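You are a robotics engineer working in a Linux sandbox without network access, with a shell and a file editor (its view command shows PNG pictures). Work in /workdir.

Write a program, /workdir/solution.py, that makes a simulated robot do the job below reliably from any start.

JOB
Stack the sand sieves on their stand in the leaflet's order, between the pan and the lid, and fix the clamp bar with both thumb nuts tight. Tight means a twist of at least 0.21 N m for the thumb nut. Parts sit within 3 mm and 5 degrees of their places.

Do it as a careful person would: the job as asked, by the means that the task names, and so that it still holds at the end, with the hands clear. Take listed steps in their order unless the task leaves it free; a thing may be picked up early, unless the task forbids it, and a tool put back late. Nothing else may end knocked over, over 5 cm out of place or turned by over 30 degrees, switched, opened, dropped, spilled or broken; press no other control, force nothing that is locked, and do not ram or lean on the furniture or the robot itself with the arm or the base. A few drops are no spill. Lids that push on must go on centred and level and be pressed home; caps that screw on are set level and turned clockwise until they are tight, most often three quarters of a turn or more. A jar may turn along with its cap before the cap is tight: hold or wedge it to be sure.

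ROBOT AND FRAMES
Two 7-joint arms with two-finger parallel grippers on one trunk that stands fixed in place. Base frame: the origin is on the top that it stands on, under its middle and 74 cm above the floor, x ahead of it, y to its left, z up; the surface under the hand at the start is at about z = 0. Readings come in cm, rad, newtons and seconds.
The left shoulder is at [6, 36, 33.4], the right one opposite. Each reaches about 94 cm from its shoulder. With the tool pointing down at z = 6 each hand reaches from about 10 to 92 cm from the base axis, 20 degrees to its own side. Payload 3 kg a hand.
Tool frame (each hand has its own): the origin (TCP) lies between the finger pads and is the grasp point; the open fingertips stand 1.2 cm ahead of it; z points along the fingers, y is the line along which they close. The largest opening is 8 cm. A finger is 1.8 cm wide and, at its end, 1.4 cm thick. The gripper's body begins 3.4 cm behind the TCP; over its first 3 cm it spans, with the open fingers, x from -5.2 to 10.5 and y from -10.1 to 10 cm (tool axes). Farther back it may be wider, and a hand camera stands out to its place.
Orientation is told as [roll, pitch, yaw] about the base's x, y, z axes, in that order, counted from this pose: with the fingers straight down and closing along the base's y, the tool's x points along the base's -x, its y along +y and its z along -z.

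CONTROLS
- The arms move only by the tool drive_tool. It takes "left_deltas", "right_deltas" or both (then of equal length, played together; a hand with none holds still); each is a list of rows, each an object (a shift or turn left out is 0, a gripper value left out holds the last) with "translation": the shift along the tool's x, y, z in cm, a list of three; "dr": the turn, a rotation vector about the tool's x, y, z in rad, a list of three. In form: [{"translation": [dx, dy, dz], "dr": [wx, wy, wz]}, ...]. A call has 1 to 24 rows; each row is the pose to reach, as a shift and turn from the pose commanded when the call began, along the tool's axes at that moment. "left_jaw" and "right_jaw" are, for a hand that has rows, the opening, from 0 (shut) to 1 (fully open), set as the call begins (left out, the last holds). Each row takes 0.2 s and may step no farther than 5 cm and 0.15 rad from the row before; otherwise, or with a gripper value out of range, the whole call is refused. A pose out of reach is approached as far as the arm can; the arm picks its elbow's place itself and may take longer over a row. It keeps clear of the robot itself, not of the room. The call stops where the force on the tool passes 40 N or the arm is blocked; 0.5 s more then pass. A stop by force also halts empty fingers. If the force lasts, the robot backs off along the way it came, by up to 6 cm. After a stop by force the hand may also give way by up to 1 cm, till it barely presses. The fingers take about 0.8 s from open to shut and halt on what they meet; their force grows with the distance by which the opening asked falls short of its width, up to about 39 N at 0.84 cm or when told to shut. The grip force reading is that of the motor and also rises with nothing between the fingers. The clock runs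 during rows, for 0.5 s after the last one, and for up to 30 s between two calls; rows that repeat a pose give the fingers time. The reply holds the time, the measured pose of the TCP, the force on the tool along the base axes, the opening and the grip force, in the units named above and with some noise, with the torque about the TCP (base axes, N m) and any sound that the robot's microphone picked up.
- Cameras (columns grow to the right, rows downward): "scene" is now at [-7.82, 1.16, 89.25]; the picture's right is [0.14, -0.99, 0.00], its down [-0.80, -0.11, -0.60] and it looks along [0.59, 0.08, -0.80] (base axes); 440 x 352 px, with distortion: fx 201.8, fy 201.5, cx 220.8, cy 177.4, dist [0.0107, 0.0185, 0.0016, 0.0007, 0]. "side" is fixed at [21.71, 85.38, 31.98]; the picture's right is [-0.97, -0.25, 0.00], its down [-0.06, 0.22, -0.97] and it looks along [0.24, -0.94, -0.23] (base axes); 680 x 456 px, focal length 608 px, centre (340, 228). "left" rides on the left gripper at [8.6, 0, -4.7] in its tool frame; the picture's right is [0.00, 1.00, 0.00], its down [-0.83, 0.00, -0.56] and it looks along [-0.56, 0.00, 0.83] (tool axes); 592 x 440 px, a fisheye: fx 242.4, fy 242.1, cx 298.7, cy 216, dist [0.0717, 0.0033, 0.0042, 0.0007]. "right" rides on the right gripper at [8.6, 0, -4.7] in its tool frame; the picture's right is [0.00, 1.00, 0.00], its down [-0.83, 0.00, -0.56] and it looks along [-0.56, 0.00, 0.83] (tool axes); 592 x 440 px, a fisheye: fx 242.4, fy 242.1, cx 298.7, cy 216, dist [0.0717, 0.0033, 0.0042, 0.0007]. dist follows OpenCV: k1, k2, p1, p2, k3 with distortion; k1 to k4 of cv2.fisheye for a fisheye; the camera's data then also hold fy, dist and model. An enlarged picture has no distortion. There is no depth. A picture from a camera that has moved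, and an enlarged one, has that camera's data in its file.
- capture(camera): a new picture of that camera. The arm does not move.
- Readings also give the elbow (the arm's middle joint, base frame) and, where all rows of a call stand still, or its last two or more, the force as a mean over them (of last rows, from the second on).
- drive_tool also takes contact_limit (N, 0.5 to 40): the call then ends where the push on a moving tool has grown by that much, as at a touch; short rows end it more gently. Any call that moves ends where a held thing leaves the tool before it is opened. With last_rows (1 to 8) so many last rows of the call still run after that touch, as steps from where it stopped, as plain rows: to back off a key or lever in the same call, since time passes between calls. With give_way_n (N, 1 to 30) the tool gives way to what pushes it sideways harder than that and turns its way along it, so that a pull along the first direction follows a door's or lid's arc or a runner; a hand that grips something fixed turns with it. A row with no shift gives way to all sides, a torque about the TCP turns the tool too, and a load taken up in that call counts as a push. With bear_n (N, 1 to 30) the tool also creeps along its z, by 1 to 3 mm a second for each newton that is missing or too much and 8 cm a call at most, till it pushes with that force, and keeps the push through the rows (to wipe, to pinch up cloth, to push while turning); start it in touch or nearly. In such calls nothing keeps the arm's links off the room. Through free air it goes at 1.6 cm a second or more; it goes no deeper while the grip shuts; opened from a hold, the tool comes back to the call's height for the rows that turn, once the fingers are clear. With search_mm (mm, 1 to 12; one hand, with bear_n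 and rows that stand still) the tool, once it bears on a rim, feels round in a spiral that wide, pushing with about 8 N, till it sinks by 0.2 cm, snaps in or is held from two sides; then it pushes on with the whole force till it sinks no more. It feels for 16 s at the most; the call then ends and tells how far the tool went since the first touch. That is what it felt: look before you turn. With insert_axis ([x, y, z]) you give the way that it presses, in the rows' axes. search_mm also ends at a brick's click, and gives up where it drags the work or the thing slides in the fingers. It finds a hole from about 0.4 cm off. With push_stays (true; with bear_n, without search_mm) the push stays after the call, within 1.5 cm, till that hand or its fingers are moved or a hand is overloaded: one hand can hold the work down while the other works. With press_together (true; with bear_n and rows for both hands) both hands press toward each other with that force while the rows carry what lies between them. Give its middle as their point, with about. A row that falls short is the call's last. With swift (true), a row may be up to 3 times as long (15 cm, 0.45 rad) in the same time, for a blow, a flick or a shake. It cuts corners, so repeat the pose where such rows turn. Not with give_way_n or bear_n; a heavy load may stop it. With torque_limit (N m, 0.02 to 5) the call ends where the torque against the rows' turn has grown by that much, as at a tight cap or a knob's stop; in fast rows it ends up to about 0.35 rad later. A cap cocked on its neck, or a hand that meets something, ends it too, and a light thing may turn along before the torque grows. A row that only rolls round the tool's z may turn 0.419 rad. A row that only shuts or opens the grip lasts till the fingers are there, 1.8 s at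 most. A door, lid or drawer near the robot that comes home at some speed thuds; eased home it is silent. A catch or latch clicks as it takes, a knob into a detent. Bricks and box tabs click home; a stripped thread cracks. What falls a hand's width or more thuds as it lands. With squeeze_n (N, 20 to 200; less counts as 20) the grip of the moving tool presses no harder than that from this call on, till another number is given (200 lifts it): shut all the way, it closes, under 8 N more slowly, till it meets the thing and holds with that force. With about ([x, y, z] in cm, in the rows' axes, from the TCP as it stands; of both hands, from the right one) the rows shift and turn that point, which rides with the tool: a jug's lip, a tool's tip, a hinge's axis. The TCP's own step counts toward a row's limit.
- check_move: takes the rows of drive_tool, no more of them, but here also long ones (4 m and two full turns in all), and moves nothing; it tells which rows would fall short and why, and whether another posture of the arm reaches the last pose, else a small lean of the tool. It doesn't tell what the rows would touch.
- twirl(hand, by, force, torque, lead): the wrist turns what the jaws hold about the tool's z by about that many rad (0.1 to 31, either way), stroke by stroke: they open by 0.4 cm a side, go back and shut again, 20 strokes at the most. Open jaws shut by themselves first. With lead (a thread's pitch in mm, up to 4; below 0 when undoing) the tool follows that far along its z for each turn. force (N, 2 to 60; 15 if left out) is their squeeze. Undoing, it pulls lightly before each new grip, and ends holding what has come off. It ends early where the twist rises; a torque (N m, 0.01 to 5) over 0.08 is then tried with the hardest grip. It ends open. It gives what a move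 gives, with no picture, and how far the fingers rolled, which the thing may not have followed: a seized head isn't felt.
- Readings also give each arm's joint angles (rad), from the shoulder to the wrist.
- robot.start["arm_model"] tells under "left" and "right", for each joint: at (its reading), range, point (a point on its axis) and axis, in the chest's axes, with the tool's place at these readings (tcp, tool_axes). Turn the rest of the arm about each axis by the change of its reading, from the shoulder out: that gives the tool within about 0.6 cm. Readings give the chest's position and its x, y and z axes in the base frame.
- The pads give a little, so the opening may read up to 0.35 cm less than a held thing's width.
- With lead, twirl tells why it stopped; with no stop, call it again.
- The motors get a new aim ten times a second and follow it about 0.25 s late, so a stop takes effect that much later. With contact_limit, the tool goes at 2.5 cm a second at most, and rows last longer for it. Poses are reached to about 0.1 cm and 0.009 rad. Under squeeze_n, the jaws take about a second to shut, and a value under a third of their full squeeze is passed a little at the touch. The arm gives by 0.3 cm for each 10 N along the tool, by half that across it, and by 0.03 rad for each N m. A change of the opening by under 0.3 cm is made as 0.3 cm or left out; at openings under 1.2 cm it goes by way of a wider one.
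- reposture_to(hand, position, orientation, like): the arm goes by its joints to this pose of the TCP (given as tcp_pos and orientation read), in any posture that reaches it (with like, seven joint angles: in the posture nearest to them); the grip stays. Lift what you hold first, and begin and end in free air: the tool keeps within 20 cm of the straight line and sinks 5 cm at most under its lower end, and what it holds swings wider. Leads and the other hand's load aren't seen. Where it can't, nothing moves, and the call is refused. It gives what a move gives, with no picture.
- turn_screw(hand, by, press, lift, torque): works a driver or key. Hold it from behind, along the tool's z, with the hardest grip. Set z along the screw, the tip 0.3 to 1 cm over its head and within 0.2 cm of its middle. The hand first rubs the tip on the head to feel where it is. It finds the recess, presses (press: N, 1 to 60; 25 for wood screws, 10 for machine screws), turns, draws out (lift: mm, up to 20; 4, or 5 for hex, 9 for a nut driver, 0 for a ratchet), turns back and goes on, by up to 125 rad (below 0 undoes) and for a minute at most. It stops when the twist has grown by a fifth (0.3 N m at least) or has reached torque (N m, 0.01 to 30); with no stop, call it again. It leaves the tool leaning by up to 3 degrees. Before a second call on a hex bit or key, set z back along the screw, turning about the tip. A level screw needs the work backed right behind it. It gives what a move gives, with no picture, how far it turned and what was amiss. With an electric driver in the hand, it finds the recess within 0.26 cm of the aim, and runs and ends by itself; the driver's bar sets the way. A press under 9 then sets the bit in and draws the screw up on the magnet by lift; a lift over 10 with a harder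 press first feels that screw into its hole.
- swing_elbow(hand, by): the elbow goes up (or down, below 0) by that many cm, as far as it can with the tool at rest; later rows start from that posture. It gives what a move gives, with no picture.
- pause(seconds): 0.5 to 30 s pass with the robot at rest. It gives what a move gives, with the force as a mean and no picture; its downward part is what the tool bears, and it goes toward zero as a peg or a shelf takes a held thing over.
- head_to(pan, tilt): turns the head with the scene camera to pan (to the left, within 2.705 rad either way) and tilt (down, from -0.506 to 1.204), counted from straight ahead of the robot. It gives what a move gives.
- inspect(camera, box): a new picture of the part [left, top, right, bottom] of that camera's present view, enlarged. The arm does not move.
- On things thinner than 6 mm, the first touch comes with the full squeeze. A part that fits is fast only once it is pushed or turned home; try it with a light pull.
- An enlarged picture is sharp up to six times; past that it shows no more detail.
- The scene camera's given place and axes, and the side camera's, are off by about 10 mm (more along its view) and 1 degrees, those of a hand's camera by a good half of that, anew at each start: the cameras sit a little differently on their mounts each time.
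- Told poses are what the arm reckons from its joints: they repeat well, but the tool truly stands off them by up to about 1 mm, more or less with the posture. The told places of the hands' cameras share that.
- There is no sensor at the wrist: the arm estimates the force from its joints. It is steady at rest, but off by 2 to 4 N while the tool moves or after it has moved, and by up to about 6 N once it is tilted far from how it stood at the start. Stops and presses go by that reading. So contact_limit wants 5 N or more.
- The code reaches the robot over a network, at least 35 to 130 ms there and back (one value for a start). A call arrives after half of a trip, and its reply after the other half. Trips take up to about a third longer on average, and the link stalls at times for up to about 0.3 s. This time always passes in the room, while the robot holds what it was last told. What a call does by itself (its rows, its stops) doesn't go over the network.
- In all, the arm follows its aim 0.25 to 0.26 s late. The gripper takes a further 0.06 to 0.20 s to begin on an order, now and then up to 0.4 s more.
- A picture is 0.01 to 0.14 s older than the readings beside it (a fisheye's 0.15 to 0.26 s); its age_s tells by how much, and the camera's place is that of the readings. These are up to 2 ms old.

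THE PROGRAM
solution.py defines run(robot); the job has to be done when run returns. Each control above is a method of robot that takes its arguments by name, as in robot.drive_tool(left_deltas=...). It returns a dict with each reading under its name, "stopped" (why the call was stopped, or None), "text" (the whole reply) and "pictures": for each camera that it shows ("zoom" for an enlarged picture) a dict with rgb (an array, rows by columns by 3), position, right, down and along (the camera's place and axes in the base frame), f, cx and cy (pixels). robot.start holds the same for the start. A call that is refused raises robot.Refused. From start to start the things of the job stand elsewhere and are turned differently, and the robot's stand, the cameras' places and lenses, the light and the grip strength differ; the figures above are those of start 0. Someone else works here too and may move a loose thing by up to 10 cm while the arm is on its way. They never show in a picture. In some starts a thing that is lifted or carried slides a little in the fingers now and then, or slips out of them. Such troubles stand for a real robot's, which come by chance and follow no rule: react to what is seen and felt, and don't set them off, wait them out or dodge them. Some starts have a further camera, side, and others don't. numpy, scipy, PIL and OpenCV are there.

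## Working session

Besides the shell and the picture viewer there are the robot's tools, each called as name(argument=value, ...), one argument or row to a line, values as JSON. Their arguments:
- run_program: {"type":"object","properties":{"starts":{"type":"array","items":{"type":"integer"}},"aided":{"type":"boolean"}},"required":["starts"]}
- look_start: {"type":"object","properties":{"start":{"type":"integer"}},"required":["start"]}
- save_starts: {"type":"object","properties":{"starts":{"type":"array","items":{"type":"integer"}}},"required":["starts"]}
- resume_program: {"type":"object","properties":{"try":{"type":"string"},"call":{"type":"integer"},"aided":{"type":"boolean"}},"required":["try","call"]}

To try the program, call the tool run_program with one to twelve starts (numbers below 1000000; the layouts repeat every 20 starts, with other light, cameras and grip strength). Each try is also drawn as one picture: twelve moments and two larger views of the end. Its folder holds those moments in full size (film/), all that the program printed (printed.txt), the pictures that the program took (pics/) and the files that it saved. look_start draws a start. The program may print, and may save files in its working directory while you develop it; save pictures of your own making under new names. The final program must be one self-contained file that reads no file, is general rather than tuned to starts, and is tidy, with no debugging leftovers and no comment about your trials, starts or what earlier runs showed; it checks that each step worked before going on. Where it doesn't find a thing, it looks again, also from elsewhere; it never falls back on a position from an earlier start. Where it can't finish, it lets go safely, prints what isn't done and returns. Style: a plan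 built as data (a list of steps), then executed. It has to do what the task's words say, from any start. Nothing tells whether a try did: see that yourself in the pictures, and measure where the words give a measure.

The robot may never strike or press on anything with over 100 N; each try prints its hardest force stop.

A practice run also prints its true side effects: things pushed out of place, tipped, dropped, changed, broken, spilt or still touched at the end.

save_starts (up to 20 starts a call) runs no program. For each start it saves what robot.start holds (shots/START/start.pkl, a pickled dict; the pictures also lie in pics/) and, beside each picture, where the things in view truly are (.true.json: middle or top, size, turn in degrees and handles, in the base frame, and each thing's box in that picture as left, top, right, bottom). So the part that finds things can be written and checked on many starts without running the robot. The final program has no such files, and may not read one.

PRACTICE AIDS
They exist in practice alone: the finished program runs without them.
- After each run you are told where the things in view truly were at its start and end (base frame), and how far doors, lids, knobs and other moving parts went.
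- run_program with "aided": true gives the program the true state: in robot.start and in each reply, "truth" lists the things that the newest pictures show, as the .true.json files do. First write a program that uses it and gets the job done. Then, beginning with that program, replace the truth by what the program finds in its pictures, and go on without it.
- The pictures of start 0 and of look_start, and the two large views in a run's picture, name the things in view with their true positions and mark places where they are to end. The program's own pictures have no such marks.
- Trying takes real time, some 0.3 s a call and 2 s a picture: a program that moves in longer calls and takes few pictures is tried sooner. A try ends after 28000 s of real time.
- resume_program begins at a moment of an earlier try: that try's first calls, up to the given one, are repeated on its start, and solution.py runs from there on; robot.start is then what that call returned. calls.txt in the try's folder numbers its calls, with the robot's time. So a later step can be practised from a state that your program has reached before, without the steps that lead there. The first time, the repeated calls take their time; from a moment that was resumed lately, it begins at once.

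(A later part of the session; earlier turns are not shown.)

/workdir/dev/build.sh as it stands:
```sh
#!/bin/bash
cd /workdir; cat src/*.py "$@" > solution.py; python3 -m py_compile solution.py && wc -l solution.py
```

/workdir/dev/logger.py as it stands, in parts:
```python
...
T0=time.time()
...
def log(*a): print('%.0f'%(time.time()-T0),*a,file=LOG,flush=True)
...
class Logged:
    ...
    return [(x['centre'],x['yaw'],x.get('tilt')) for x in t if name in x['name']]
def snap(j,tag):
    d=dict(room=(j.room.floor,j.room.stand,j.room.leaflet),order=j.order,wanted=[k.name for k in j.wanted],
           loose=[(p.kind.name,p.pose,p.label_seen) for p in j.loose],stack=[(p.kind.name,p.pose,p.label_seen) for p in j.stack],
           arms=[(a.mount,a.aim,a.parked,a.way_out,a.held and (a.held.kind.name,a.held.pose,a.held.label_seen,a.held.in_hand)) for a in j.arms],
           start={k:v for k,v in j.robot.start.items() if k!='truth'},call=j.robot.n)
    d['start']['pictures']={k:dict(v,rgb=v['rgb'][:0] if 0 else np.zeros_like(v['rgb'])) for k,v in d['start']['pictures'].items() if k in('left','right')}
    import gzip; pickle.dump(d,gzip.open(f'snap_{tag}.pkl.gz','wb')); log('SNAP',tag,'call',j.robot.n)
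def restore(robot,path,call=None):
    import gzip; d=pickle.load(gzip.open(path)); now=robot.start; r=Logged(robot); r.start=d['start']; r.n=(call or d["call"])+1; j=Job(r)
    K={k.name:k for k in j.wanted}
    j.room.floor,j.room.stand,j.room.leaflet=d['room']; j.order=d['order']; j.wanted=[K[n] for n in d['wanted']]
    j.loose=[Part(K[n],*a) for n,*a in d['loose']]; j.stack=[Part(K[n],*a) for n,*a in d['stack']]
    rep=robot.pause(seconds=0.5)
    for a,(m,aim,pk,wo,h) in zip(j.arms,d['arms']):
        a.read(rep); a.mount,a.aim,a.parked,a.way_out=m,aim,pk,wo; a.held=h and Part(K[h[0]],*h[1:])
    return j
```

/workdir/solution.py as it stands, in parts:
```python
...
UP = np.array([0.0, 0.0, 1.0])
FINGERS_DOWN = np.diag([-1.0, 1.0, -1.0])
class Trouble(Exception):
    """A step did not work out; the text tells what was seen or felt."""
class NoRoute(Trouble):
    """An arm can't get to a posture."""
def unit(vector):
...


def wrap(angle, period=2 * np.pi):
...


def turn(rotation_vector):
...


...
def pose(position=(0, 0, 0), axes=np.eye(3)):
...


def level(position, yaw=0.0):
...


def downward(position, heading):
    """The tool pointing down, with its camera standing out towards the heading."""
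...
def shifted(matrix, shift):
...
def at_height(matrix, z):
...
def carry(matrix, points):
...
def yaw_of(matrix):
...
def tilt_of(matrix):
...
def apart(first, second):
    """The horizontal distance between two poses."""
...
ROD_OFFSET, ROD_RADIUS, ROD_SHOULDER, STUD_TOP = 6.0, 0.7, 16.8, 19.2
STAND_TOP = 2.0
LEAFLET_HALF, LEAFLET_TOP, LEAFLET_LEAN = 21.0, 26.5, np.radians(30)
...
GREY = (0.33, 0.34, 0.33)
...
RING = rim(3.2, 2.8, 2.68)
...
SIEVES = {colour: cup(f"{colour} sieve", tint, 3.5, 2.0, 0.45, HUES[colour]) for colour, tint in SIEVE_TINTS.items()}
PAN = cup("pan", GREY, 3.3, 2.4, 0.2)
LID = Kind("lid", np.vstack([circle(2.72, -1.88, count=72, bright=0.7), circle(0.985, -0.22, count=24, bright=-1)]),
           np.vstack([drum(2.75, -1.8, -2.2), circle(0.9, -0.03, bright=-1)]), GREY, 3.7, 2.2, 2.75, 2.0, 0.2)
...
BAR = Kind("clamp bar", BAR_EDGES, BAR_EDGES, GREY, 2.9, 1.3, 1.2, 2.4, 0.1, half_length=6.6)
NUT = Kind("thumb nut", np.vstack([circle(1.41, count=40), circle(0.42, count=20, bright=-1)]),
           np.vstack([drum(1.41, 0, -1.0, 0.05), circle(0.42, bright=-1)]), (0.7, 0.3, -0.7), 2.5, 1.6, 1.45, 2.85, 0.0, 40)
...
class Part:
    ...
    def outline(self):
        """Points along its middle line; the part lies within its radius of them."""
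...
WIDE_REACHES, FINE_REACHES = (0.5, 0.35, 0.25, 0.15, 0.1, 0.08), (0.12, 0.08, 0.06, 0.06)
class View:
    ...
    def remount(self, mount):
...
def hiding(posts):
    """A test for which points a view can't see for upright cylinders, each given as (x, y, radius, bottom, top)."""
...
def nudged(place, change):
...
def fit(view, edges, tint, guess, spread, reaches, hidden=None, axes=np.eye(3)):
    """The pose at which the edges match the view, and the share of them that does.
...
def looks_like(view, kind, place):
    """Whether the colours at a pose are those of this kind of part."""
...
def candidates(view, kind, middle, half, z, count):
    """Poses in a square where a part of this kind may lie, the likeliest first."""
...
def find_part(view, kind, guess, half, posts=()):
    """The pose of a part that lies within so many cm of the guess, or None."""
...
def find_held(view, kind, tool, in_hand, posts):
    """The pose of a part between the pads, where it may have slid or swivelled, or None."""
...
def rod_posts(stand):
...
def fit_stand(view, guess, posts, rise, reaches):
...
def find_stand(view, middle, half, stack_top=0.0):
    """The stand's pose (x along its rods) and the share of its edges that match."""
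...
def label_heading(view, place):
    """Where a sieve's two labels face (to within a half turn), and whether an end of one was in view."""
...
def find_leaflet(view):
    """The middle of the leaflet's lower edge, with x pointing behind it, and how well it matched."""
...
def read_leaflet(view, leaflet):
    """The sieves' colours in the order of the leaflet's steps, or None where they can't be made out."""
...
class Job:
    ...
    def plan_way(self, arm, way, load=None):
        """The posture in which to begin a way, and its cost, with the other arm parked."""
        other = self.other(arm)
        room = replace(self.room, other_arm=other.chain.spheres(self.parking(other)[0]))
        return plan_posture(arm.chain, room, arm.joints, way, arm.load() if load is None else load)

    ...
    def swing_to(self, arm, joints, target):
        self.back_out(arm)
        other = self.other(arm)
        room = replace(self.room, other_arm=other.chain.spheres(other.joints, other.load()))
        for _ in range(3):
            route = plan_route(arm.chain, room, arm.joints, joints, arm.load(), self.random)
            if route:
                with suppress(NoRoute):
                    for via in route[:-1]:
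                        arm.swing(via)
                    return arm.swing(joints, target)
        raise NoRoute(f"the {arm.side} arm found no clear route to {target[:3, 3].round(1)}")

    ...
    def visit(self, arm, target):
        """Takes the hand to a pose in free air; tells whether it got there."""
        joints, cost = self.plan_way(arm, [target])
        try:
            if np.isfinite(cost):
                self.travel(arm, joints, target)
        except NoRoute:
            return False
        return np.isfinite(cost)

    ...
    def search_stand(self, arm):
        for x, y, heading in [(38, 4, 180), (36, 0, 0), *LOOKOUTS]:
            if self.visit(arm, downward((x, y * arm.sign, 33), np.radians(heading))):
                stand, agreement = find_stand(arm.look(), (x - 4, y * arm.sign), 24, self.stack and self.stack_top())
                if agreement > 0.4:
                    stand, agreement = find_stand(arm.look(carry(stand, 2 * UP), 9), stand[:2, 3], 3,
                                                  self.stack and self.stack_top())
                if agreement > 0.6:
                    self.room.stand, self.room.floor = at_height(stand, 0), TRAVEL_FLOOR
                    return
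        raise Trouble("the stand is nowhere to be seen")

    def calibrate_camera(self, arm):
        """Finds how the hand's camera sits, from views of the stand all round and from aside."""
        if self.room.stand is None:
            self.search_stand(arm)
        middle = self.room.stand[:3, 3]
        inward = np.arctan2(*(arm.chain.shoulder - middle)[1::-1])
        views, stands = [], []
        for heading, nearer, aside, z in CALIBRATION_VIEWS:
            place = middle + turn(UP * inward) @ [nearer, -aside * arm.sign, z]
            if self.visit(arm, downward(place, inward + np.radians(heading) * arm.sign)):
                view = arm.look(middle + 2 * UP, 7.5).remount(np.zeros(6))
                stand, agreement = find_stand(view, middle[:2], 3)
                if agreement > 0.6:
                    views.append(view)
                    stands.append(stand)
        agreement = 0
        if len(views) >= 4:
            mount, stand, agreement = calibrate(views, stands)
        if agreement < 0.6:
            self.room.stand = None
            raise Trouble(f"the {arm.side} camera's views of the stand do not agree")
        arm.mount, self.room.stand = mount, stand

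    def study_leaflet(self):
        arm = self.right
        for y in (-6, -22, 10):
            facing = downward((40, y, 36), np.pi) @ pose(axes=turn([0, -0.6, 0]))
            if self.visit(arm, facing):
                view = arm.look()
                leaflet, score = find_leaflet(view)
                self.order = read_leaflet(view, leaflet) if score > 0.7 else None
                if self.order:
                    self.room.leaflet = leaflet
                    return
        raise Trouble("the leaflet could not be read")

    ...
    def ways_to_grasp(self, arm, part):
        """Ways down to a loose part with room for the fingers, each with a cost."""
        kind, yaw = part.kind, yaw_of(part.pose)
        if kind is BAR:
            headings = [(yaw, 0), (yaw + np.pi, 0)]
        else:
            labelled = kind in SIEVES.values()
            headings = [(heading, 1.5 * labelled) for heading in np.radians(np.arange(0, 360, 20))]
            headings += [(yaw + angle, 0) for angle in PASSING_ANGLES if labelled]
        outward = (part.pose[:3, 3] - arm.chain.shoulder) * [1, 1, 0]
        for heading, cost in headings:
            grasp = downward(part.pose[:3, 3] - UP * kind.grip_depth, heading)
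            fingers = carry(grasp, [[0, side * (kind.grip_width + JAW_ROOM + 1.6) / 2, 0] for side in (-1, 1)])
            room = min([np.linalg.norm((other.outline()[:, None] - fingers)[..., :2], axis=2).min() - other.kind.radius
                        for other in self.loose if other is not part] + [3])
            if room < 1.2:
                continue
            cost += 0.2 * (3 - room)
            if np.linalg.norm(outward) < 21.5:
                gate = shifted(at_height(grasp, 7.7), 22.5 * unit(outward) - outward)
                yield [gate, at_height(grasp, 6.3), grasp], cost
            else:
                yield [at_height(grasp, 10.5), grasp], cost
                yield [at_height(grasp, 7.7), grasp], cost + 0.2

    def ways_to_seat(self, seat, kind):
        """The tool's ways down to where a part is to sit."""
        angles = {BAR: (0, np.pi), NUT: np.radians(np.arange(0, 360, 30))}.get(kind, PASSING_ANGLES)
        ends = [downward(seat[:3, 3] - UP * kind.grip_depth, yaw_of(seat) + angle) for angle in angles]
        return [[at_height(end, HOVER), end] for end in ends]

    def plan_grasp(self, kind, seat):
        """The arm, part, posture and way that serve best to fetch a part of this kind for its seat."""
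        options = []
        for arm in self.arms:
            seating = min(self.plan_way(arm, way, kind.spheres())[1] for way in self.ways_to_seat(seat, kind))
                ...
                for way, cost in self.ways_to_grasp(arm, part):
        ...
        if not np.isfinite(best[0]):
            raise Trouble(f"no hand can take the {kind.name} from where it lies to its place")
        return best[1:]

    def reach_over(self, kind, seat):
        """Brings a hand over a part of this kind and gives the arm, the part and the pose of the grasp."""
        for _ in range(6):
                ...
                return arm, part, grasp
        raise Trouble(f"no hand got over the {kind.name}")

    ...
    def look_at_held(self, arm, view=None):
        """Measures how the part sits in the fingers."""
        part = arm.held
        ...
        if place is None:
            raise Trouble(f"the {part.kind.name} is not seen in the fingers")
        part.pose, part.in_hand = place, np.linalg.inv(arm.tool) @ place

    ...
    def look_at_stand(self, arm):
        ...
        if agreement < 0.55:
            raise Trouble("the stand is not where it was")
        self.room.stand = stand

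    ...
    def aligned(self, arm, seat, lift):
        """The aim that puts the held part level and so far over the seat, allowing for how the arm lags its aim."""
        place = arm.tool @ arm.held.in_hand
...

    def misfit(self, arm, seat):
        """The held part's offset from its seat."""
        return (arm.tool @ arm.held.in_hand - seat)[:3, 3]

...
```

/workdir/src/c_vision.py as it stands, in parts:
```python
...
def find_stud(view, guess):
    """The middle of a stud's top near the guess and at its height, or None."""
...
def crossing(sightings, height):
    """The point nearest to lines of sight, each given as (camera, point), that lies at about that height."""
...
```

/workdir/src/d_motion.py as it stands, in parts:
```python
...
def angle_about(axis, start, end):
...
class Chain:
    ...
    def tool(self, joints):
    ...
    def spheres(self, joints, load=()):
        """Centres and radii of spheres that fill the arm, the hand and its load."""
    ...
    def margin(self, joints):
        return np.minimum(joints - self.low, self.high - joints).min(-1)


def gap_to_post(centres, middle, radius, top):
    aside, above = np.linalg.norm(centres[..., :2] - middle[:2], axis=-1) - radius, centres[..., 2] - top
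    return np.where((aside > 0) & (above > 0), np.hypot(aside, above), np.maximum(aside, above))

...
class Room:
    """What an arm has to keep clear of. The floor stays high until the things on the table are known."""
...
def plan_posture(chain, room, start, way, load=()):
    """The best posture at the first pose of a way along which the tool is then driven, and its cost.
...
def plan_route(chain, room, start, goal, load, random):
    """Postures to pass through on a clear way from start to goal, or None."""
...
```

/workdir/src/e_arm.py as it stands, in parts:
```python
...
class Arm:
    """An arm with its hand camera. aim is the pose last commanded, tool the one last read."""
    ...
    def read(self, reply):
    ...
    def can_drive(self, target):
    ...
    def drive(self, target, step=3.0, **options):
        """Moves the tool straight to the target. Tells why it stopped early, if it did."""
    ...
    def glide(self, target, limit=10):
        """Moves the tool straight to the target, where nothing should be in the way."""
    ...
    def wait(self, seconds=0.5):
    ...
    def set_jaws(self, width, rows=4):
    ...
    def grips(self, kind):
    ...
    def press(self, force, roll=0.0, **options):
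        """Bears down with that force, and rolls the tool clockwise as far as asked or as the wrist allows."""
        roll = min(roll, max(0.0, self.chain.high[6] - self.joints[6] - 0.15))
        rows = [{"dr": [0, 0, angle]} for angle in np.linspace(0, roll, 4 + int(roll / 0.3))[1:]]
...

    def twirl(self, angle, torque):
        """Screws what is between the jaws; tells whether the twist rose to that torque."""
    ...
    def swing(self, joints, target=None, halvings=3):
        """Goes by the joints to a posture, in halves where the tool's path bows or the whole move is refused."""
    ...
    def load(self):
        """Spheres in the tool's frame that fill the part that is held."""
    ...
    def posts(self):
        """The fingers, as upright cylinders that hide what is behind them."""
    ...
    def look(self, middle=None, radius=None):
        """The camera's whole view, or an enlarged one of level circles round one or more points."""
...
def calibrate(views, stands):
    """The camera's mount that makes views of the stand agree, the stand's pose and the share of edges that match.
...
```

```bash
cd /workdir && python3 - <<'EOF'
p='src/d_motion.py'; s=open(p).read()
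s=s.replace('''        return np.minimum(joints - self.low, self.high - joints).min(-1)
''','''        return np.minimum(joints - self.low, self.high - joints).min(-1)

    def roll_room(self, joints):
        """How far the last joint can roll the tool clockwise."""
        return self.high[6] - joints[6] if self.axes[6] @ self.rest_tool[:3, 2] > 0 else joints[6] - self.low[6]
''')
open(p,'w').write(s)
p='src/e_arm.py'; s=open(p).read()
s=s.replace("max(0.0, self.chain.high[6] - self.joints[6] - 0.15))","max(0.0, self.chain.roll_room(self.joints) - 0.15))")
open(p,'w').write(s)
EOF
cat > src/f_job.py <<'EOF'
# ---------------------------------------------------------------- the job

TRAVEL_FLOOR = 3.8
HOVER = 24.0
JAW_ROOM = 1.8
PASSING_ANGLES = np.radians([-28.5, 28.5, 151.5, 208.5])    # off the line of the rods, at which a hand fits between them
CALIBRATION_VIEWS = [(-100, 0, 0, 24), (-10, 12, 0, 30), (0, -2, 12, 27), (10, 0, 0, 33), (90, 0, 0, 24), (180, 0, 0, 24)]
LOOKOUTS = [(37, 28, 180), (36, 22, 0), (38, 4, 180), (40, 45, 180), (46, 30, 90)]
SEATED, SEATED_TILT = 0.2, np.radians(3.5)
LEAD_IN = 0.42                  # how far a nut sinks onto its stud before the thread begins
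STARTING_ROLL = 2.0
TIGHT, SURELY_TIGHT = 0.28, 0.35                            # N m


class Job:
    def __init__(self, robot):
        self.robot = robot
        self.left, self.right = self.arms = [Arm(robot, side) for side in ("left", "right")]
        self.room = Room()
        self.random = np.random.default_rng(0)
        self.wanted = [PAN, *SIEVES.values(), LID, BAR, NUT, NUT]   # the first is the one in work
        self.stack = []
        self.loose = []
        self.stud_sides = (1, -1)
        self.way_home = None                                        # down to where the part in work has lain

    # ---- getting about

    def other(self, arm):
        return self.right if arm is self.left else self.left

    def busy_arm(self):
        return min(self.right, self.left, key=lambda arm: (arm.held is None, arm.parked))

    def parking(self, arm):
        place = downward((36, 46 * arm.sign, 50), np.pi)
        return plan_posture(arm.chain, Room(), arm.chain.rest, [place])[0], place

    def plan_way(self, arm, way, load=None):
        """The posture in which to begin a way, and its cost, with the other arm parked."""
        other = self.other(arm)
        room = replace(self.room, other_arm=other.chain.spheres(self.parking(other)[0]))
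        return plan_posture(arm.chain, room, arm.joints, way, arm.load() if load is None else load)

    def back_out(self, arm):
        while arm.way_out:
            arm.glide(arm.way_out[-1], None)
            arm.way_out.pop()

    def swing_to(self, arm, joints, target):
        self.back_out(arm)
        other = self.other(arm)
        room = replace(self.room, other_arm=other.chain.spheres(other.joints, other.load()))
        for _ in range(3):
            route = plan_route(arm.chain, room, arm.joints, joints, arm.load(), self.random)
            if route:
                with suppress(NoRoute):
                    for via in route[:-1]:
                        arm.swing(via)
                    return arm.swing(joints, target)
        raise NoRoute(f"the {arm.side} arm found no clear route to {target[:3, 3].round(1)}")

    def park(self, arm):
        if not arm.parked:
            self.swing_to(arm, *self.parking(arm))
            arm.parked = True

    def travel(self, arm, joints, target):
        self.park(self.other(arm))
        self.swing_to(arm, joints, target)

    def visit(self, arm, target):
        """Takes the hand to a pose in free air; tells whether it got there."""
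        joints, cost = self.plan_way(arm, [target])
        try:
            if np.isfinite(cost):
                self.travel(arm, joints, target)
        except NoRoute:
            return False
        return np.isfinite(cost)

    def clear_hands(self):
        for arm in self.arms:
            self.back_out(arm)
            if arm.aim[2, 3] < self.room.floor + 8:
                arm.glide(at_height(arm.aim, self.room.floor + 8), None)
        for arm in self.arms:
            self.park(arm)

    # ---- finding things

    def stack_top(self):
        return STAND_TOP + sum(kind.rise for kind in self.stack)

    def nut_seat(self, number):
        return self.room.stand @ pose([self.stud_sides[number] * ROD_OFFSET, 0, self.stack_top() + NUT.rise])

    def seat(self):
        """Where the part in work is to sit."""
        if self.wanted[0] is NUT:
            return self.nut_seat(2 - self.wanted.count(NUT))
        return at_height(self.room.stand, self.stack_top() + self.wanted[0].rise)

    def search_stand(self):
        arm, known, stack_top = self.busy_arm(), self.room.stand, self.stack and self.stack_top()
        places = [] if known is None else [known @ downward((0, 3 * side, 30), side * np.pi / 2) for side in (-1, 1)]
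        places += [downward((x, y * arm.sign, 33), np.radians(heading)) for x, y, heading in
                   [(38, 4, 180), (36, 0, 0), *LOOKOUTS]]
        for place in places:
            if self.visit(arm, place):
                stand, agreement = find_stand(arm.look(), carry(place, [-3, 0, 0]), 24, stack_top)
                if agreement > 0.4:
                    stand, agreement = find_stand(arm.look(carry(stand, 2 * UP), 9), stand[:2, 3], 3, stack_top)
                if agreement > 0.6:
                    yaw = yaw_of(stand) if known is None else yaw_of(known) + wrap(yaw_of(stand) - yaw_of(known), np.pi)
                    self.room.stand, self.room.floor = level([*stand[:2, 3], 0], yaw), TRAVEL_FLOOR
                    return
        raise Trouble("the stand is nowhere to be seen")

    def calibrate_camera(self, side):
        """Finds how a hand's camera sits, from views of the stand all round and from aside."""
        arm = getattr(self, side)
        middle = self.room.stand[:3, 3]
        inward = np.arctan2(*(arm.chain.shoulder - middle)[1::-1])
        views, stands = [], []
        for heading, nearer, aside, z in CALIBRATION_VIEWS:
            place = middle + turn(UP * inward) @ [nearer, -aside * arm.sign, z]
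            if self.visit(arm, downward(place, inward + np.radians(heading) * arm.sign)):
                view = arm.look(middle + 2 * UP, 7.5).remount(np.zeros(6))
                stand, agreement = find_stand(view, middle[:2], 3)
                if agreement > 0.6:
                    views.append(view)
                    stands.append(stand)
        agreement = 0
        if len(views) >= 4:
            mount, stand, agreement = calibrate(views, stands)
        if agreement < 0.6:
            raise Trouble(f"the {arm.side} camera's views of the stand do not agree")
        arm.mount, self.room.stand = mount, at_height(stand, 0)
        self.stud_sides = (1, -1) if carry(np.linalg.inv(stand), self.right.chain.shoulder)[0] > 0 else (-1, 1)

    def study_leaflet(self):
        arm = self.right
        for y in (-6, -22, 10):
            facing = downward((40, y, 36), np.pi) @ pose(axes=turn([0, -0.6, 0]))
            if self.visit(arm, facing):
                view = arm.look()
                leaflet, score = find_leaflet(view)
                order = read_leaflet(view, leaflet) if score > 0.7 else None
                if order:
                    self.room.leaflet, self.wanted[1:1 + len(order)] = leaflet, [SIEVES[colour] for colour in order]
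                    return
        raise Trouble("the leaflet could not be read")

    def may_lie_at(self, place):
        behind, aside, _ = carry(np.linalg.inv(self.room.leaflet), place[:3, 3])
        return apart(place, self.room.stand) > 4 and (behind < 0 or abs(aside) > LEAFLET_HALF)

    def look_closely(self, arm, part, margin=1.5):
        """Measures a part anew; tells whether it still lies about where it was."""
        view = arm.look(part.outline(), part.kind.radius + margin)
        place = find_part(view, part.kind, part.pose, margin, [*arm.posts(), *rod_posts(self.room.stand)])
        if place is not None:
            if part.kind in SIEVES.values():
                heading, seen = label_heading(view, place)
                if seen or not part.label_seen:
                    place, part.label_seen = place @ level((0, 0, 0), heading - np.pi / 2 - yaw_of(place)), seen
                else:
                    place = place @ level((0, 0, 0), yaw_of(part.pose) - yaw_of(place))
            part.pose = place
        return place is not None

    def missing(self):
        return [kind for kind in dict.fromkeys(self.wanted)
                if sum(part.kind is kind for part in self.loose) < self.wanted.count(kind)]

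    def survey(self, arm):
        """Notes the missing parts that the camera shows from where it is."""
        whole = arm.look()
        middle = carry(arm.tool, [-3, 0, 0])[:2]
        for kind in self.missing():
            for guess in candidates(whole, kind, middle, min(26, arm.tool[2, 3] + 6), kind.lying_top, 8):
                part = Part(kind, guess)
                if (kind in self.missing() and self.may_lie_at(guess) and looks_like(whole, kind, guess)
                        and self.look_closely(arm, part)
                        and all(apart(part.pose, other.pose) > kind.radius for other in self.loose if other.kind is kind)):
                    self.loose.append(part)

    def search_part(self, kind):
        """Looks for a part from one place after another, beginning on the side where its board lies."""
        first = self.left if kind in SIEVES.values() else self.right
        for (x, y, heading), arm in product(LOOKOUTS, (first, self.other(first))):
            if self.visit(arm, downward((x, y * arm.sign, 28), np.radians(heading) * arm.sign)):
                self.survey(arm)
                if any(part.kind is kind for part in self.loose):
                    return
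        raise Trouble(f"the {kind.name} is nowhere to be seen")

    # ---- picking up

    def on_stand(self, place):
        return apart(place, self.room.stand) < ROD_OFFSET + 1 and place[2, 3] > STAND_TOP + 2

    def ways_to_seat(self, seat, kind):
        """The tool's ways down to where a part is to sit."""
        angles = {BAR: (0, np.pi), NUT: np.radians(np.arange(0, 360, 30))}.get(kind, PASSING_ANGLES)
        ends = [downward(seat[:3, 3] - UP * kind.grip_depth, yaw_of(seat) + angle) for angle in angles]
        rolls = np.linspace(0, STARTING_ROLL, 4) if kind is NUT else [0]
        return [[at_height(end, HOVER), *[end @ level((0, 0, 0), roll) for roll in rolls]] for end in ends]

    def ways_to_grasp(self, arm, part):
        """Ways down to a loose part with room for the fingers, each with a cost."""
        kind, yaw = part.kind, yaw_of(part.pose)
        if self.on_stand(part.pose):
            seat = level(part.pose[:3, 3], yaw if kind is BAR else yaw_of(self.room.stand))
            yield from ((way[:2], 0) for way in self.ways_to_seat(seat, kind))
            return
        if kind is BAR:
            headings = [(yaw, 0), (yaw + np.pi, 0)]
        else:
            labelled = kind in SIEVES.values()
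            headings = [(heading, 1.5 * labelled) for heading in np.radians(np.arange(0, 360, 20))]
            headings += [(yaw + angle, 0) for angle in PASSING_ANGLES if labelled]
        outward = (part.pose[:3, 3] - arm.chain.shoulder) * [1, 1, 0]
        for heading, cost in headings:
            grasp = downward(part.pose[:3, 3] - UP * kind.grip_depth, heading)
            fingers = carry(grasp, [[0, side * (kind.grip_width + JAW_ROOM + 1.6) / 2, 0] for side in (-1, 1)])
            room = min([np.linalg.norm((other.outline()[:, None] - fingers)[..., :2], axis=2).min() - other.kind.radius
                        for other in self.loose if other is not part] + [3])
            if room < 1.2:
                continue
            cost += 0.2 * (3 - room)
            if np.linalg.norm(outward) < 21.5:
                gate = shifted(at_height(grasp, 7.7), 22.5 * unit(outward) - outward)
                yield [gate, at_height(grasp, 6.3), grasp], cost
            else:
                yield [at_height(grasp, 10.5), grasp], cost
                yield [at_height(grasp, 7.7), grasp], cost + 0.2

    def plan_grasp(self, kind):
        """The arm, part, posture and way that serve best to fetch a part of this kind for its seat."""
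        options = []
        for arm in self.arms:
            seating = min(self.plan_way(arm, way, kind.spheres())[1] for way in self.ways_to_seat(self.seat(), kind))
            for part in [part for part in self.loose if part.kind is kind and np.isfinite(seating)]:
                stretch = max(0, np.linalg.norm((part.pose[:3, 3] - arm.chain.shoulder)[:2]) - 45) / 20
                for way, cost in self.ways_to_grasp(arm, part):
                    joints, effort = self.plan_way(arm, way, kind.spheres())
                    options.append((seating + stretch + cost + effort, arm, part, joints, way))
        best = min(options, key=lambda option: option[0], default=[np.inf])
        if not np.isfinite(best[0]):
            raise Trouble(f"no hand can take the {kind.name} from where it lies to its place")
        return best[1:]

    def follow(self, arm, joints, way):
        """Takes the hand along a way, up to its last pose but one."""
        self.travel(arm, joints, way[0])
        for before, above in zip(way, way[1:-1]):
            arm.way_out.append(before)
            arm.glide(above, None)

    def reach_over(self, kind):
        """Brings a hand over a part of this kind and gives the arm, the part and the pose of the grasp."""
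        for _ in range(6):
            if not any(part.kind is kind for part in self.loose):
                self.search_part(kind)
            arm, part, joints, way = self.plan_grasp(kind)
            self.follow(arm, joints, way)
            arm.set_jaws(kind.grip_width + JAW_ROOM, 1)
            planned = part.pose
            if not self.look_closely(arm, part):
                self.loose.clear()
                continue
            twist = 0 if self.on_stand(planned) and kind is not BAR else wrap(yaw_of(part.pose) - yaw_of(planned), np.pi)
            grasp = downward(part.pose[:3, 3] - UP * kind.grip_depth, yaw_of(way[-1]) + twist)
            if kind is BAR:
                grasp = nudged(grasp, np.r_[0, 0, 0, np.cross(UP, part.pose[:3, 2])])
            if apart(part.pose, planned) < 1.0 and abs(twist) < 0.2 and arm.can_drive(grasp):
                if not self.on_stand(planned):
                    self.way_home = [*way[:-1], grasp]
                return arm, part, grasp
        raise Trouble(f"no hand got over the {kind.name}")

    def pick_up(self, kind):
        arm, part, grasp = self.reach_over(kind)
        above = at_height(grasp, arm.aim[2, 3])
        arm.glide(above, None)
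        arm.way_out.append(above)
        arm.glide(grasp)
        if not self.look_closely(arm, part, 0.8) or apart(part.pose, grasp) > 0.7:
            raise Trouble(f"the {kind.name} is not between the fingers")
        arm.glide(shifted(arm.aim, (part.pose - arm.tool)[:3, 3] - UP * kind.grip_depth))
        arm.set_jaws(0, 5)
        if not arm.grips(kind):
            shut_to = arm.opening
            arm.set_jaws(kind.grip_width + JAW_ROOM)
            raise Trouble(f"the fingers shut to {shut_to} cm on the {kind.name}")
        inside = np.linalg.inv(arm.tool) @ part.pose
        yaw = yaw_of(FINGERS_DOWN @ inside[:3, :3])
        yaw -= wrap(yaw, np.pi) if kind is BAR else 0
        self.loose.remove(part)
        arm.held, part.in_hand = part, pose(inside[:3, 3] * [1, 0, 1], FINGERS_DOWN @ turn(UP * yaw))
        self.back_out(arm)
        return arm

    def let_go(self, arm):
        """Opens the fingers, lifts them off the part and notes where it lies."""
        part, arm.held = arm.held, None
        part.pose = arm.tool @ part.in_hand
        arm.set_jaws(part.kind.grip_width + 1.2)
        arm.glide(shifted(arm.aim, UP * min(5, arm.way_out[-1][2, 3] - arm.aim[2, 3])))
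        if not self.look_closely(arm, part, 1.0):
            raise Trouble(f"the {part.kind.name} is not seen where it was set down")
        self.loose.append(part)

    def put_back(self, arm):
        """Sets the held part down where it was picked up."""
        self.back_out(arm)
        way = self.way_home
        joints, cost = self.plan_way(arm, way)
        if not np.isfinite(cost):
            raise Trouble(f"the {arm.held.kind.name} can't be taken back")
        self.follow(arm, joints, way)
        arm.way_out.append(arm.aim)
        home = shifted(way[-1], UP * arm.held.kind.grip_depth)
        arm.glide(self.aligned(arm, home, self.misfit(arm, home)[2], yaw_of(arm.tool @ arm.held.in_hand)), None)
        arm.drive(shifted(arm.aim, -UP * (self.misfit(arm, home)[2] + 0.3)), step=0.4, contact_limit=7)
        self.let_go(arm)

    # ---- setting down on the stand

    def look_at_held(self, arm, view=None):
        """Measures how the part sits in the fingers."""
        part = arm.held
        part.pose = arm.tool @ part.in_hand
        view = view or arm.look(part.outline(), part.kind.radius + 0.8)
        place = find_held(view, part.kind, arm.tool, part.in_hand, arm.posts()) if arm.grips(part.kind) else None
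        if place is None:
            raise Trouble(f"the {part.kind.name} is not seen in the fingers")
        part.pose, part.in_hand = place, np.linalg.inv(arm.tool) @ place

    def look_at_stand(self, arm):
        guess = self.room.stand
        view = arm.look(carry(guess, 2 * UP), 7.5)
        stack = [(*guess[:2, 3], PAN.radius + 0.1, 0, self.stack_top())] if self.stack else []
        stand, agreement = fit_stand(view, guess, stack, 0, WIDE_REACHES)
        if agreement < 0.55:
            raise Trouble("the stand is not where it was")
        self.room.stand = stand

    def look_at_studs(self, arm, sides):
        """Measures the stand anew by these studs, from either side of the held part, which would hide them."""
        over, guesses = arm.aim, carry(self.room.stand, [[side * ROD_OFFSET, 0, STUD_TOP] for side in sides])
        sightings = [[] for _ in sides]
        for aside in (over @ pose([0, y, 0]) for y in (-6.5, 6.5)):
            if arm.can_drive(aside):
                arm.glide(aside, None)
                for guess, seen in zip(guesses, sightings):
                    view = arm.look(guess, 1.5)
                    stud = find_stud(view, guess)
                    seen += [] if stud is None else [(view.camera[:3, 3], stud)]
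        arm.glide(over, None)
        if not all(sightings):
            raise Trouble("a stud is not where it was")
        studs = np.array([crossing(seen, STUD_TOP) for seen in sightings])
        twist = angle_about(UP, guesses[1] - guesses[0], studs[1] - studs[0]) if len(sides) > 1 else 0
        self.room.stand = nudged(self.room.stand, [*(studs - guesses).mean(0)[:2], 0, 0, 0, twist])

    def hover(self, arm, seat, kind):
        """Brings the hand over a seat, with a sieve's labels facing as the leaflet shows them where it can."""
        options = []
        for way in self.ways_to_seat(seat, kind):
            joints, cost = self.plan_way(arm, way)
            if np.isfinite(cost):
                if kind is NUT:
                    cost += 3 * max(0, STARTING_ROLL + 0.3 - arm.chain.roll_room(joints))
                elif arm.held.label_seen:
                    cost += 2 * abs(wrap(yaw_of(way[-1] @ arm.held.in_hand) - yaw_of(seat), np.pi))
                options.append((cost, joints, way[0]))
        if not options:
            raise Trouble(f"the {arm.side} hand can't get over the {kind.name}'s place")
        self.travel(arm, *min(options, key=lambda option: option[0])[1:])

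    def misfit(self, arm, seat):
        """The held part's offset from its seat."""
        return (arm.tool @ arm.held.in_hand - seat)[:3, 3]

    def aligned(self, arm, seat, lift, yaw=None):
        """The aim that puts the held part level and so far over the seat, allowing for how the arm lags its aim."""
        place = arm.tool @ arm.held.in_hand
        twist = np.cross(place[:3, 2], UP)
        if arm.held.kind is BAR and yaw is None:
            twist += UP * wrap(yaw_of(seat) - yaw_of(place), np.pi)
        shift = seat[:3, 3] + UP * lift - turn(twist) @ (place - arm.tool)[:3, 3] - arm.tool[:3, 3]
        return nudged(arm.aim, np.r_[shift, twist])

    def check_grip(self, arm, view=None):
        """Looks at the held part, and takes it back if the hand would have to lean too far to set it level."""
        self.look_at_held(arm, view)
        kind, swivel = arm.held.kind, tilt_of(arm.held.in_hand)
        depth = max(STUD_TOP - self.seat()[2, 3], 2.5)
        if swivel > (0.04 if kind is NUT else max(0.4 / depth, 0.035)):
            self.put_back(arm)
            raise Trouble(f"the {kind.name} swivelled in the fingers by {np.degrees(swivel):.0f} degrees")

    def bring(self):
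        """Has a hand hold the part in work level over its seat."""
        kind = self.wanted[0]
        arm = self.busy_arm() if self.busy_arm().held else self.pick_up(kind)
        self.hover(arm, self.seat(), kind)
        if kind is BAR or kind is NUT:
            self.look_at_studs(arm, self.stud_sides if kind is BAR else [self.stud_sides[-self.wanted.count(NUT)]])
        else:
            self.look_at_stand(arm)
        self.check_grip(arm)
        arm.glide(self.aligned(arm, self.seat(), self.misfit(arm, self.seat())[2]), None)
        arm.way_out.append(arm.aim)
        return arm

    def sight_seat(self, arm):
        """Lowers the held part, and measures it and the rim that is to take it in one view."""
        seat, part = self.seat(), arm.held
        arm.glide(self.aligned(arm, seat, 4))
        view = arm.look([seat[:3, 3] + 4 * UP, seat[:3, 3] - part.kind.rise * UP], 3.8)
        self.check_grip(arm, view)
        top = part.pose[2, 3]
        hidden = hiding([*arm.posts(), *rod_posts(self.room.stand), (*part.pose[:2, 3], 2.85, top - 2.8, top)])
        below, place = self.stack[-1] if self.stack else None, at_height(seat, self.stack_top() if self.stack else 0)
        for edges, reaches in ((below.edges if below else RING, WIDE_REACHES), (below.fine_edges if below else RING, FINE_REACHES)):
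            place, agreement = fit(view, edges, below.tint if below else GREY, place, np.array([0.3, 0.3, 0.02, 0, 0, 0]),
                                   reaches, hidden)
        offset = (place - seat)[:3, 3] * [1, 1, 0]
        say('  sight', part.in_hand[:3, 3], '%.1f' % np.degrees(tilt_of(part.in_hand)), offset[:2], '%.2f' % agreement)
        return shifted(seat, 0.8 * offset) if agreement > 0.5 and np.linalg.norm(offset) < 0.6 else seat

    def lower_onto(self, arm, seat, lift):
        """Lines the held part up so far over the seat and lowers it, feeling for the way in if it is caught."""
        for _ in range(4):
            arm.glide(self.aligned(arm, seat, lift))
            if np.linalg.norm(self.misfit(arm, seat)[:2]) < 0.04:
                break
        arm.drive(shifted(arm.aim, -UP * (self.misfit(arm, seat)[2] + 0.4)), step=0.2, contact_limit=7)
        say('  touch', self.misfit(arm, seat), arm.force)
        if self.misfit(arm, seat)[2] > SEATED:
            arm.press(9, search_mm=4)
            say('  search', self.misfit(arm, seat), arm.force)
        if self.misfit(arm, seat)[2] > SEATED or not arm.grips(arm.held.kind):
            raise Trouble(f"the {arm.held.kind.name} did not go down onto its seat")

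    def lies_at(self, seat, within):
        return next((part for part in self.loose
                     if part.kind is self.wanted[0] and np.linalg.norm((part.pose - seat)[:3, 3]) < within), None)

    def stack_next(self):
        """Sets the next part on the stack, unless it sits there already."""
        def seated():
            part = self.lies_at(self.seat(), 1)
            if part: say('  after', part.kind.name, (part.pose - self.seat())[:3, 3], '%.1f' % np.degrees(tilt_of(part.pose)))
            return (part and apart(part.pose, self.seat()) < SEATED + 0.05 and tilt_of(part.pose) < SEATED_TILT
                    and abs((part.pose - self.seat())[2, 3]) < SEATED and part)

        kind = self.wanted[0]
        if not seated():
            arm = self.bring()
            if kind is BAR:
                self.lower_onto(arm, self.seat(), 2.8)
            else:
                self.lower_onto(arm, self.sight_seat(arm), 1.2)
            if np.linalg.norm(self.misfit(arm, self.seat())[:2]) > 0.15:
                arm.drive(self.aligned(arm, self.seat(), self.misfit(arm, self.seat())[2]), step=0.1, contact_limit=8)
            self.let_go(arm)
        part = seated()
        if not part:
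            raise Trouble(f"the {kind.name} does not sit square on the stand")
        self.loose.remove(part)
        self.stack.append(self.wanted.pop(0))

    # ---- the thumb nuts

    def start_nut(self):
        """Sets a nut on the next stud and turns it onto the thread."""
        arm = self.bring()
        self.lower_onto(arm, at_height(self.seat(), STUD_TOP + NUT.rise - LEAD_IN), LEAD_IN + 0.5)
        nut, arm.held = arm.held, None
        try:
            arm.press(6, STARTING_ROLL, about=[nut.in_hand[0, 3], 0, 0])
        finally:
            arm.set_jaws(NUT.grip_width + 1.3)
        return arm

    def centre_on_nut(self, arm, seat, guess):
        """Puts the open fingers round the nut on a stud and gives its pose."""
        nut = Part(NUT, guess)
        if not self.look_closely(arm, nut, 1.2) or apart(nut.pose, seat) > 1.5:
            raise Trouble("no nut is seen on the stud")
        say('  nut', (nut.pose - seat)[:3, 3], (np.linalg.inv(arm.tool) @ nut.pose)[:3, 3], '%.1f' % np.degrees(tilt_of(nut.pose)))
        upright = downward(nut.pose[:3, 3], yaw_of(arm.aim))
        if arm.tool[2, 3] > nut.pose[2, 3] + 1:
            arm.glide(at_height(upright, arm.aim[2, 3]))
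            arm.way_out.append(arm.aim)
            arm.glide(upright)
            return self.centre_on_nut(arm, seat, nut.pose)
        for _ in range(3):
            if np.linalg.norm((nut.pose - arm.tool)[:3, 3]) > 0.05:
                arm.glide(nudged(arm.aim, np.r_[(nut.pose - arm.tool)[:3, 3], np.cross(arm.tool[:3, 2], -UP)]))
        arm.way_out = [at_height(arm.aim, HOVER)]
        return nut.pose

    def tighten(self, number, arm=None):
        """Turns the nut on a stud until it lies on the bar and takes the torque."""
        seat = self.nut_seat(number)
        if arm is None:
            arm = min(self.arms, key=lambda arm: min(self.plan_way(arm, way)[1] for way in self.ways_to_seat(seat, NUT)))
            self.hover(arm, seat, NUT)
            arm.set_jaws(NUT.grip_width + 1.3, 1)
        guess, tight, torque = at_height(seat, np.clip(arm.tool[2, 3], seat[2, 3], seat[2, 3] + 0.6)), False, SURELY_TIGHT
        for _ in range(9):
            high = (self.centre_on_nut(arm, seat, guess) - seat)[2, 3]
            if tight and high < SEATED:
                return self.back_out(arm)
            arm.press(0) if False else None
            tight = arm.twirl(2 * np.pi * max(high, 0) / THREAD_PITCH + 4, torque)
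            say('  twirl', tight, '%.2f' % high, torque)
            guess, torque = level(arm.tool[:3, 3]), TIGHT if high < 0.1 else SURELY_TIGHT
        raise Trouble("the nut does not come tight on the bar")

    def screw_on_next(self):
        number = 2 - self.wanted.count(NUT)
        nut = self.lies_at(self.seat(), 1.5)
        if nut:
            self.loose.remove(nut)
        self.tighten(number, None if nut else self.start_nut())
        self.wanted.pop(0)

    # ---- troubles

    def recover(self):
        """Frees the hands after a trouble and looks anew at the stand, and on it for the part in work."""
        for arm in self.arms:
            arm.wait(1.0)
            if arm.held and not arm.grips(arm.held.kind):
                arm.held = None
            self.back_out(arm)
        if self.room.stand is not None:
            self.loose.clear()
            self.search_stand()
            if self.wanted and not self.busy_arm().held:
                part = Part(self.wanted[0], shifted(self.seat(), 0.3 * UP))
                if self.look_closely(self.busy_arm(), part, 2.0):
                    self.loose.append(part)

    def give_up(self):
        for arm in self.arms:
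            with suppress(Trouble, self.robot.Refused):
                if arm.held:
                    self.put_back(arm)
        with suppress(Trouble, self.robot.Refused):
            self.clear_hands()


EOF
cat > src/g_plan.py <<'EOF'
# ---------------------------------------------------------------- the plan

ATTEMPTS = 5


@dataclass
class Step:
    goal: str
    action: object
    arguments: tuple = ()


PLAN = [
    Step("get the hands out of the way", Job.clear_hands),
    Step("read the leaflet", Job.study_leaflet),
    Step("find the stand", Job.search_stand),
    Step("calibrate the left hand's camera", Job.calibrate_camera, ("left",)),
    Step("calibrate the right hand's camera", Job.calibrate_camera, ("right",)),
    Step("set the pan on the stand", Job.stack_next),
    *[Step(f"stack the leaflet's sieve no. {number + 1}", Job.stack_next) for number in range(len(SIEVES))],
    Step("put on the lid", Job.stack_next),
    Step("lay the clamp bar over the studs", Job.stack_next),
    Step("screw on the first thumb nut", Job.screw_on_next),
    Step("see where the stand is now", Job.search_stand),
    Step("screw on the second thumb nut", Job.screw_on_next),
    Step("make sure that the first thumb nut is still tight", Job.tighten, (0,)),
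    Step("take the hands clear", Job.clear_hands),
]


def carry_out(job, step):
    """Does a step, with a fresh look after each trouble; tells whether it worked."""
    for attempt in range(ATTEMPTS):
        try:
            if attempt:
                job.recover()
            step.action(job, *step.arguments)
            return True
        except (Trouble, job.robot.Refused) as trouble:
            print(f"Trouble in '{step.goal}': {trouble}")
    return False


def run(robot):
    job = Job(robot)
    for done, step in enumerate(PLAN):
        if not carry_out(job, step):
            job.give_up()
            print("Not done: " + "; ".join(step.goal for step in PLAN[done:]))
            return
    print("The sieves are stacked and clamped.")
EOF
sed -i '/arm.press(0) if False else None/d' src/f_job.py
python3 - <<'EOF'
p='/workdir/dev/logger.py'; s=open(p).read()
a=s.index('def snap(')
s=s[:a]+'''def snap(j,tag):
    d=dict(room=(j.room.floor,j.room.stand,j.room.leaflet),wanted=[k.name for k in j.wanted],sides=j.stud_sides,home=j.way_home,
           loose=[(p.kind.name,p.pose,p.label_seen) for p in j.loose],stack=[k.name for k in j.stack],
           arms=[(a.mount,a.aim,a.parked,a.way_out,a.held and (a.held.kind.name,a.held.pose,a.held.label_seen,a.held.in_hand)) for a in j.arms],
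           start={k:v for k,v in j.robot.start.items() if k!='truth'},call=j.robot.n)
    d['start']['pictures']={k:dict(v,rgb=np.zeros_like(v['rgb'])) for k,v in d['start']['pictures'].items() if k in('left','right')}
    import gzip; pickle.dump(d,gzip.open(f'snap_{tag}.pkl.gz','wb')); log('SNAP',tag,'call',j.robot.n)
def restore(robot,path,call=None):
    import gzip; d=pickle.load(gzip.open(path)); now=robot.start; r=Logged(robot); r.start=d['start']; r.n=(call or d["call"])+1; j=Job(r)
    K={k.name:k for k in j.wanted}
    j.room.floor,j.room.stand,j.room.leaflet=d['room']; j.wanted=[K[n] for n in d['wanted']]; j.stud_sides=d['sides']; j.way_home=d['home']
    j.loose=[Part(K[n],*a) for n,*a in d['loose']]; j.stack=[K[n] for n in d['stack']]
    rep=robot.pause(seconds=0.5)
    for a,(m,aim,pk,wo,h) in zip(j.arms,d['arms']):
        a.read(rep); a.mount,a.aim,a.parked,a.way_out=m,aim,pk,wo; a.held=h and Part(K[h[0]],*h[1:])
    return j
_print=print
def print(*a):
    log('PRINT',*a); _print('%.0f'%(time.time()-T0),*a)
def say(*a): log('SAY',*a)
def go(j,first=0,last=99):
    for n,step in list(enumerate(PLAN))[first:last]:
        log('STEP',n,step.goal)
        if not carry_out(j,step):
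            j.give_up(); print('Not done from',n,step.goal); return
        snap(j,str(n+1))
    print('done', j.robot.n)
'''
open(p,'w').write(s)
EOF
cat > dev/x1.py <<'EOF'
def run(robot):
    go(Job(Logged(robot)))
EOF
dev/build.sh dev/logger.py dev/x1.py; python3 -m pyflakes solution.py 2>/dev/null | head
```

```text
1508 solution.py
```

run_program(
  starts=[2,3],
)

```text
start 2: the program crashed; ended at 0 s after 0 calls; force stops 0; side effects: none; picture: runs/028_start2/film.png
truly, at the start (base frame, cm): sieve stand middle [37.5, 0.6, 9.6], turned -81.0 degrees; sieve pan middle [30.2, -22.8, 2.1], turned -107.0 degrees; blue sieve middle [38.4, 21.8, 2.2], turned -97.0 degrees; green sieve middle [27.1, 37.7, 2.2], turned -97.0 degrees; yellow sieve middle [40.1, 36.7, 2.2], turned -97.0 degrees; purple sieve middle [25.5, 23.8, 2.2], turned -97.0 degrees; red sieve middle [33.3, 30.0, 2.2], turned -97.0 degrees; sieve lid middle [25.5, -35.3, 2.3], turned 133.0 degrees; clamp bar middle [41.9, -32.6, 2.3], turned -107.0 degrees; thumb nut middle [37.3, -24.8, 1.7], turned 153.0 degrees; thumb nut middle [34.2, -35.0, 1.7], turned -107.0 degrees; sieve leaflet middle [61.7, -1.4, 13.3], turned -89.0 degrees; sieve board middle [33.3, 30.0, 0.5], turned -97.0 degrees; clamp board middle [34.3, -30.3, 1.0], turned -107.0 degrees
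truly, at the end (base frame, cm): sieve stand middle [37.5, 0.6, 9.6], turned -81.0 degrees; sieve pan middle [30.2, -22.8, 2.1], turned -107.0 degrees; blue sieve middle [38.4, 21.8, 2.2], turned -97.0 degrees; green sieve middle [27.1, 37.7, 2.2], turned -97.0 degrees; yellow sieve middle [40.1, 36.7, 2.2], turned -97.0 degrees; purple sieve middle [25.5, 23.8, 2.2], turned -97.0 degrees; red sieve middle [33.3, 30.0, 2.2], turned -97.0 degrees; sieve lid middle [25.5, -35.3, 2.3], turned 133.0 degrees; clamp bar middle [41.9, -32.6, 2.3], turned -107.0 degrees; thumb nut middle [37.3, -24.8, 1.7], turned 153.0 degrees; thumb nut middle [34.2, -35.0, 1.7], turned -107.0 degrees; sieve leaflet middle [61.7, -1.4, 13.3], turned -89.0 degrees; sieve board middle [33.3, 30.0, 0.5], turned -97.0 degrees; clamp board middle [34.3, -30.3, 1.0], turned -107.0 degrees
Traceback (most recent call last):
  File "solution.py", line 1508, in run
    go(Job(Logged(robot)))
    ~~^^^^^^^^^^^^^^^^^^^^
  File "solution.py", line 1502, in go
    log('STEP',n,step.goal)
    ~~~^^^^^^^^^^^^^^^^^^^^
  File "solution.py", line 1456, in log
    def log(*a): print('%.0f'%(time.time()-T0),*a,file=LOG,flush=True)
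                 ~~~~~^^^^^^^^^^^^^^^^^^^^^^^^^^^^^^^^^^^^^^^^^^^^^^^^
TypeError: print() got an unexpected keyword argument 'file'

start 3: the program crashed; ended at 0 s after 0 calls; force stops 0; side effects: none; picture: runs/028_start3/film.png
truly, at the start (base frame, cm): sieve stand middle [34.0, 2.2, 9.6], turned -92.0 degrees; sieve pan middle [28.6, -16.3, 2.1], turned 134.0 degrees; blue sieve middle [41.0, 23.3, 2.2], turned -99.0 degrees; green sieve middle [30.4, 39.6, 2.2], turned -99.0 degrees; yellow sieve middle [43.3, 38.1, 2.2], turned -99.0 degrees; purple sieve middle [28.3, 25.8, 2.2], turned -99.0 degrees; red sieve middle [36.3, 31.6, 2.2], turned -99.0 degrees; sieve lid middle [30.1, -28.4, 2.3], turned -91.0 degrees; clamp bar middle [44.2, -22.6, 2.3], turned -91.0 degrees; thumb nut middle [37.5, -18.0, 1.7], turned -91.0 degrees; thumb nut middle [35.6, -28.6, 1.7], turned -3.0 degrees; sieve leaflet middle [62.3, 1.5, 13.3], turned -88.0 degrees; sieve board middle [36.3, 31.6, 0.5], turned -99.0 degrees; clamp board middle [36.2, -22.5, 1.0], turned -91.0 degrees
truly, at the end (base frame, cm): sieve stand middle [34.0, 2.2, 9.6], turned -92.0 degrees; sieve pan middle [28.6, -16.3, 2.1], turned 134.0 degrees; blue sieve middle [41.0, 23.3, 2.2], turned -99.0 degrees; green sieve middle [30.4, 39.6, 2.2], turned -99.0 degrees; yellow sieve middle [43.3, 38.1, 2.2], turned -99.0 degrees; purple sieve middle [28.3, 25.8, 2.2], turned -99.0 degrees; red sieve middle [36.3, 31.6, 2.2], turned -99.0 degrees; sieve lid middle [30.1, -28.4, 2.3], turned -91.0 degrees; clamp bar middle [44.2, -22.6, 2.3], turned -91.0 degrees; thumb nut middle [37.5, -18.0, 1.7], turned -91.0 degrees; thumb nut middle [35.6, -28.6, 1.7], turned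 -3.0 degrees; sieve leaflet middle [62.3, 1.5, 13.3], turned -88.0 degrees; sieve board middle [36.3, 31.6, 0.5], turned -99.0 degrees; clamp board middle [36.2, -22.5, 1.0], turned -91.0 degrees
Traceback (most recent call last):
  File "solution.py", line 1508, in run
    go(Job(Logged(robot)))
    ~~^^^^^^^^^^^^^^^^^^^^
  File "solution.py", line 1502, in go
    log('STEP',n,step.goal)
    ~~~^^^^^^^^^^^^^^^^^^^^
  File "solution.py", line 1456, in log
    def log(*a): print('%.0f'%(time.time()-T0),*a,file=LOG,flush=True)
                 ~~~~~^^^^^^^^^^^^^^^^^^^^^^^^^^^^^^^^^^^^^^^^^^^^^^^^
TypeError: print() got an unexpected keyword argument 'file'
```

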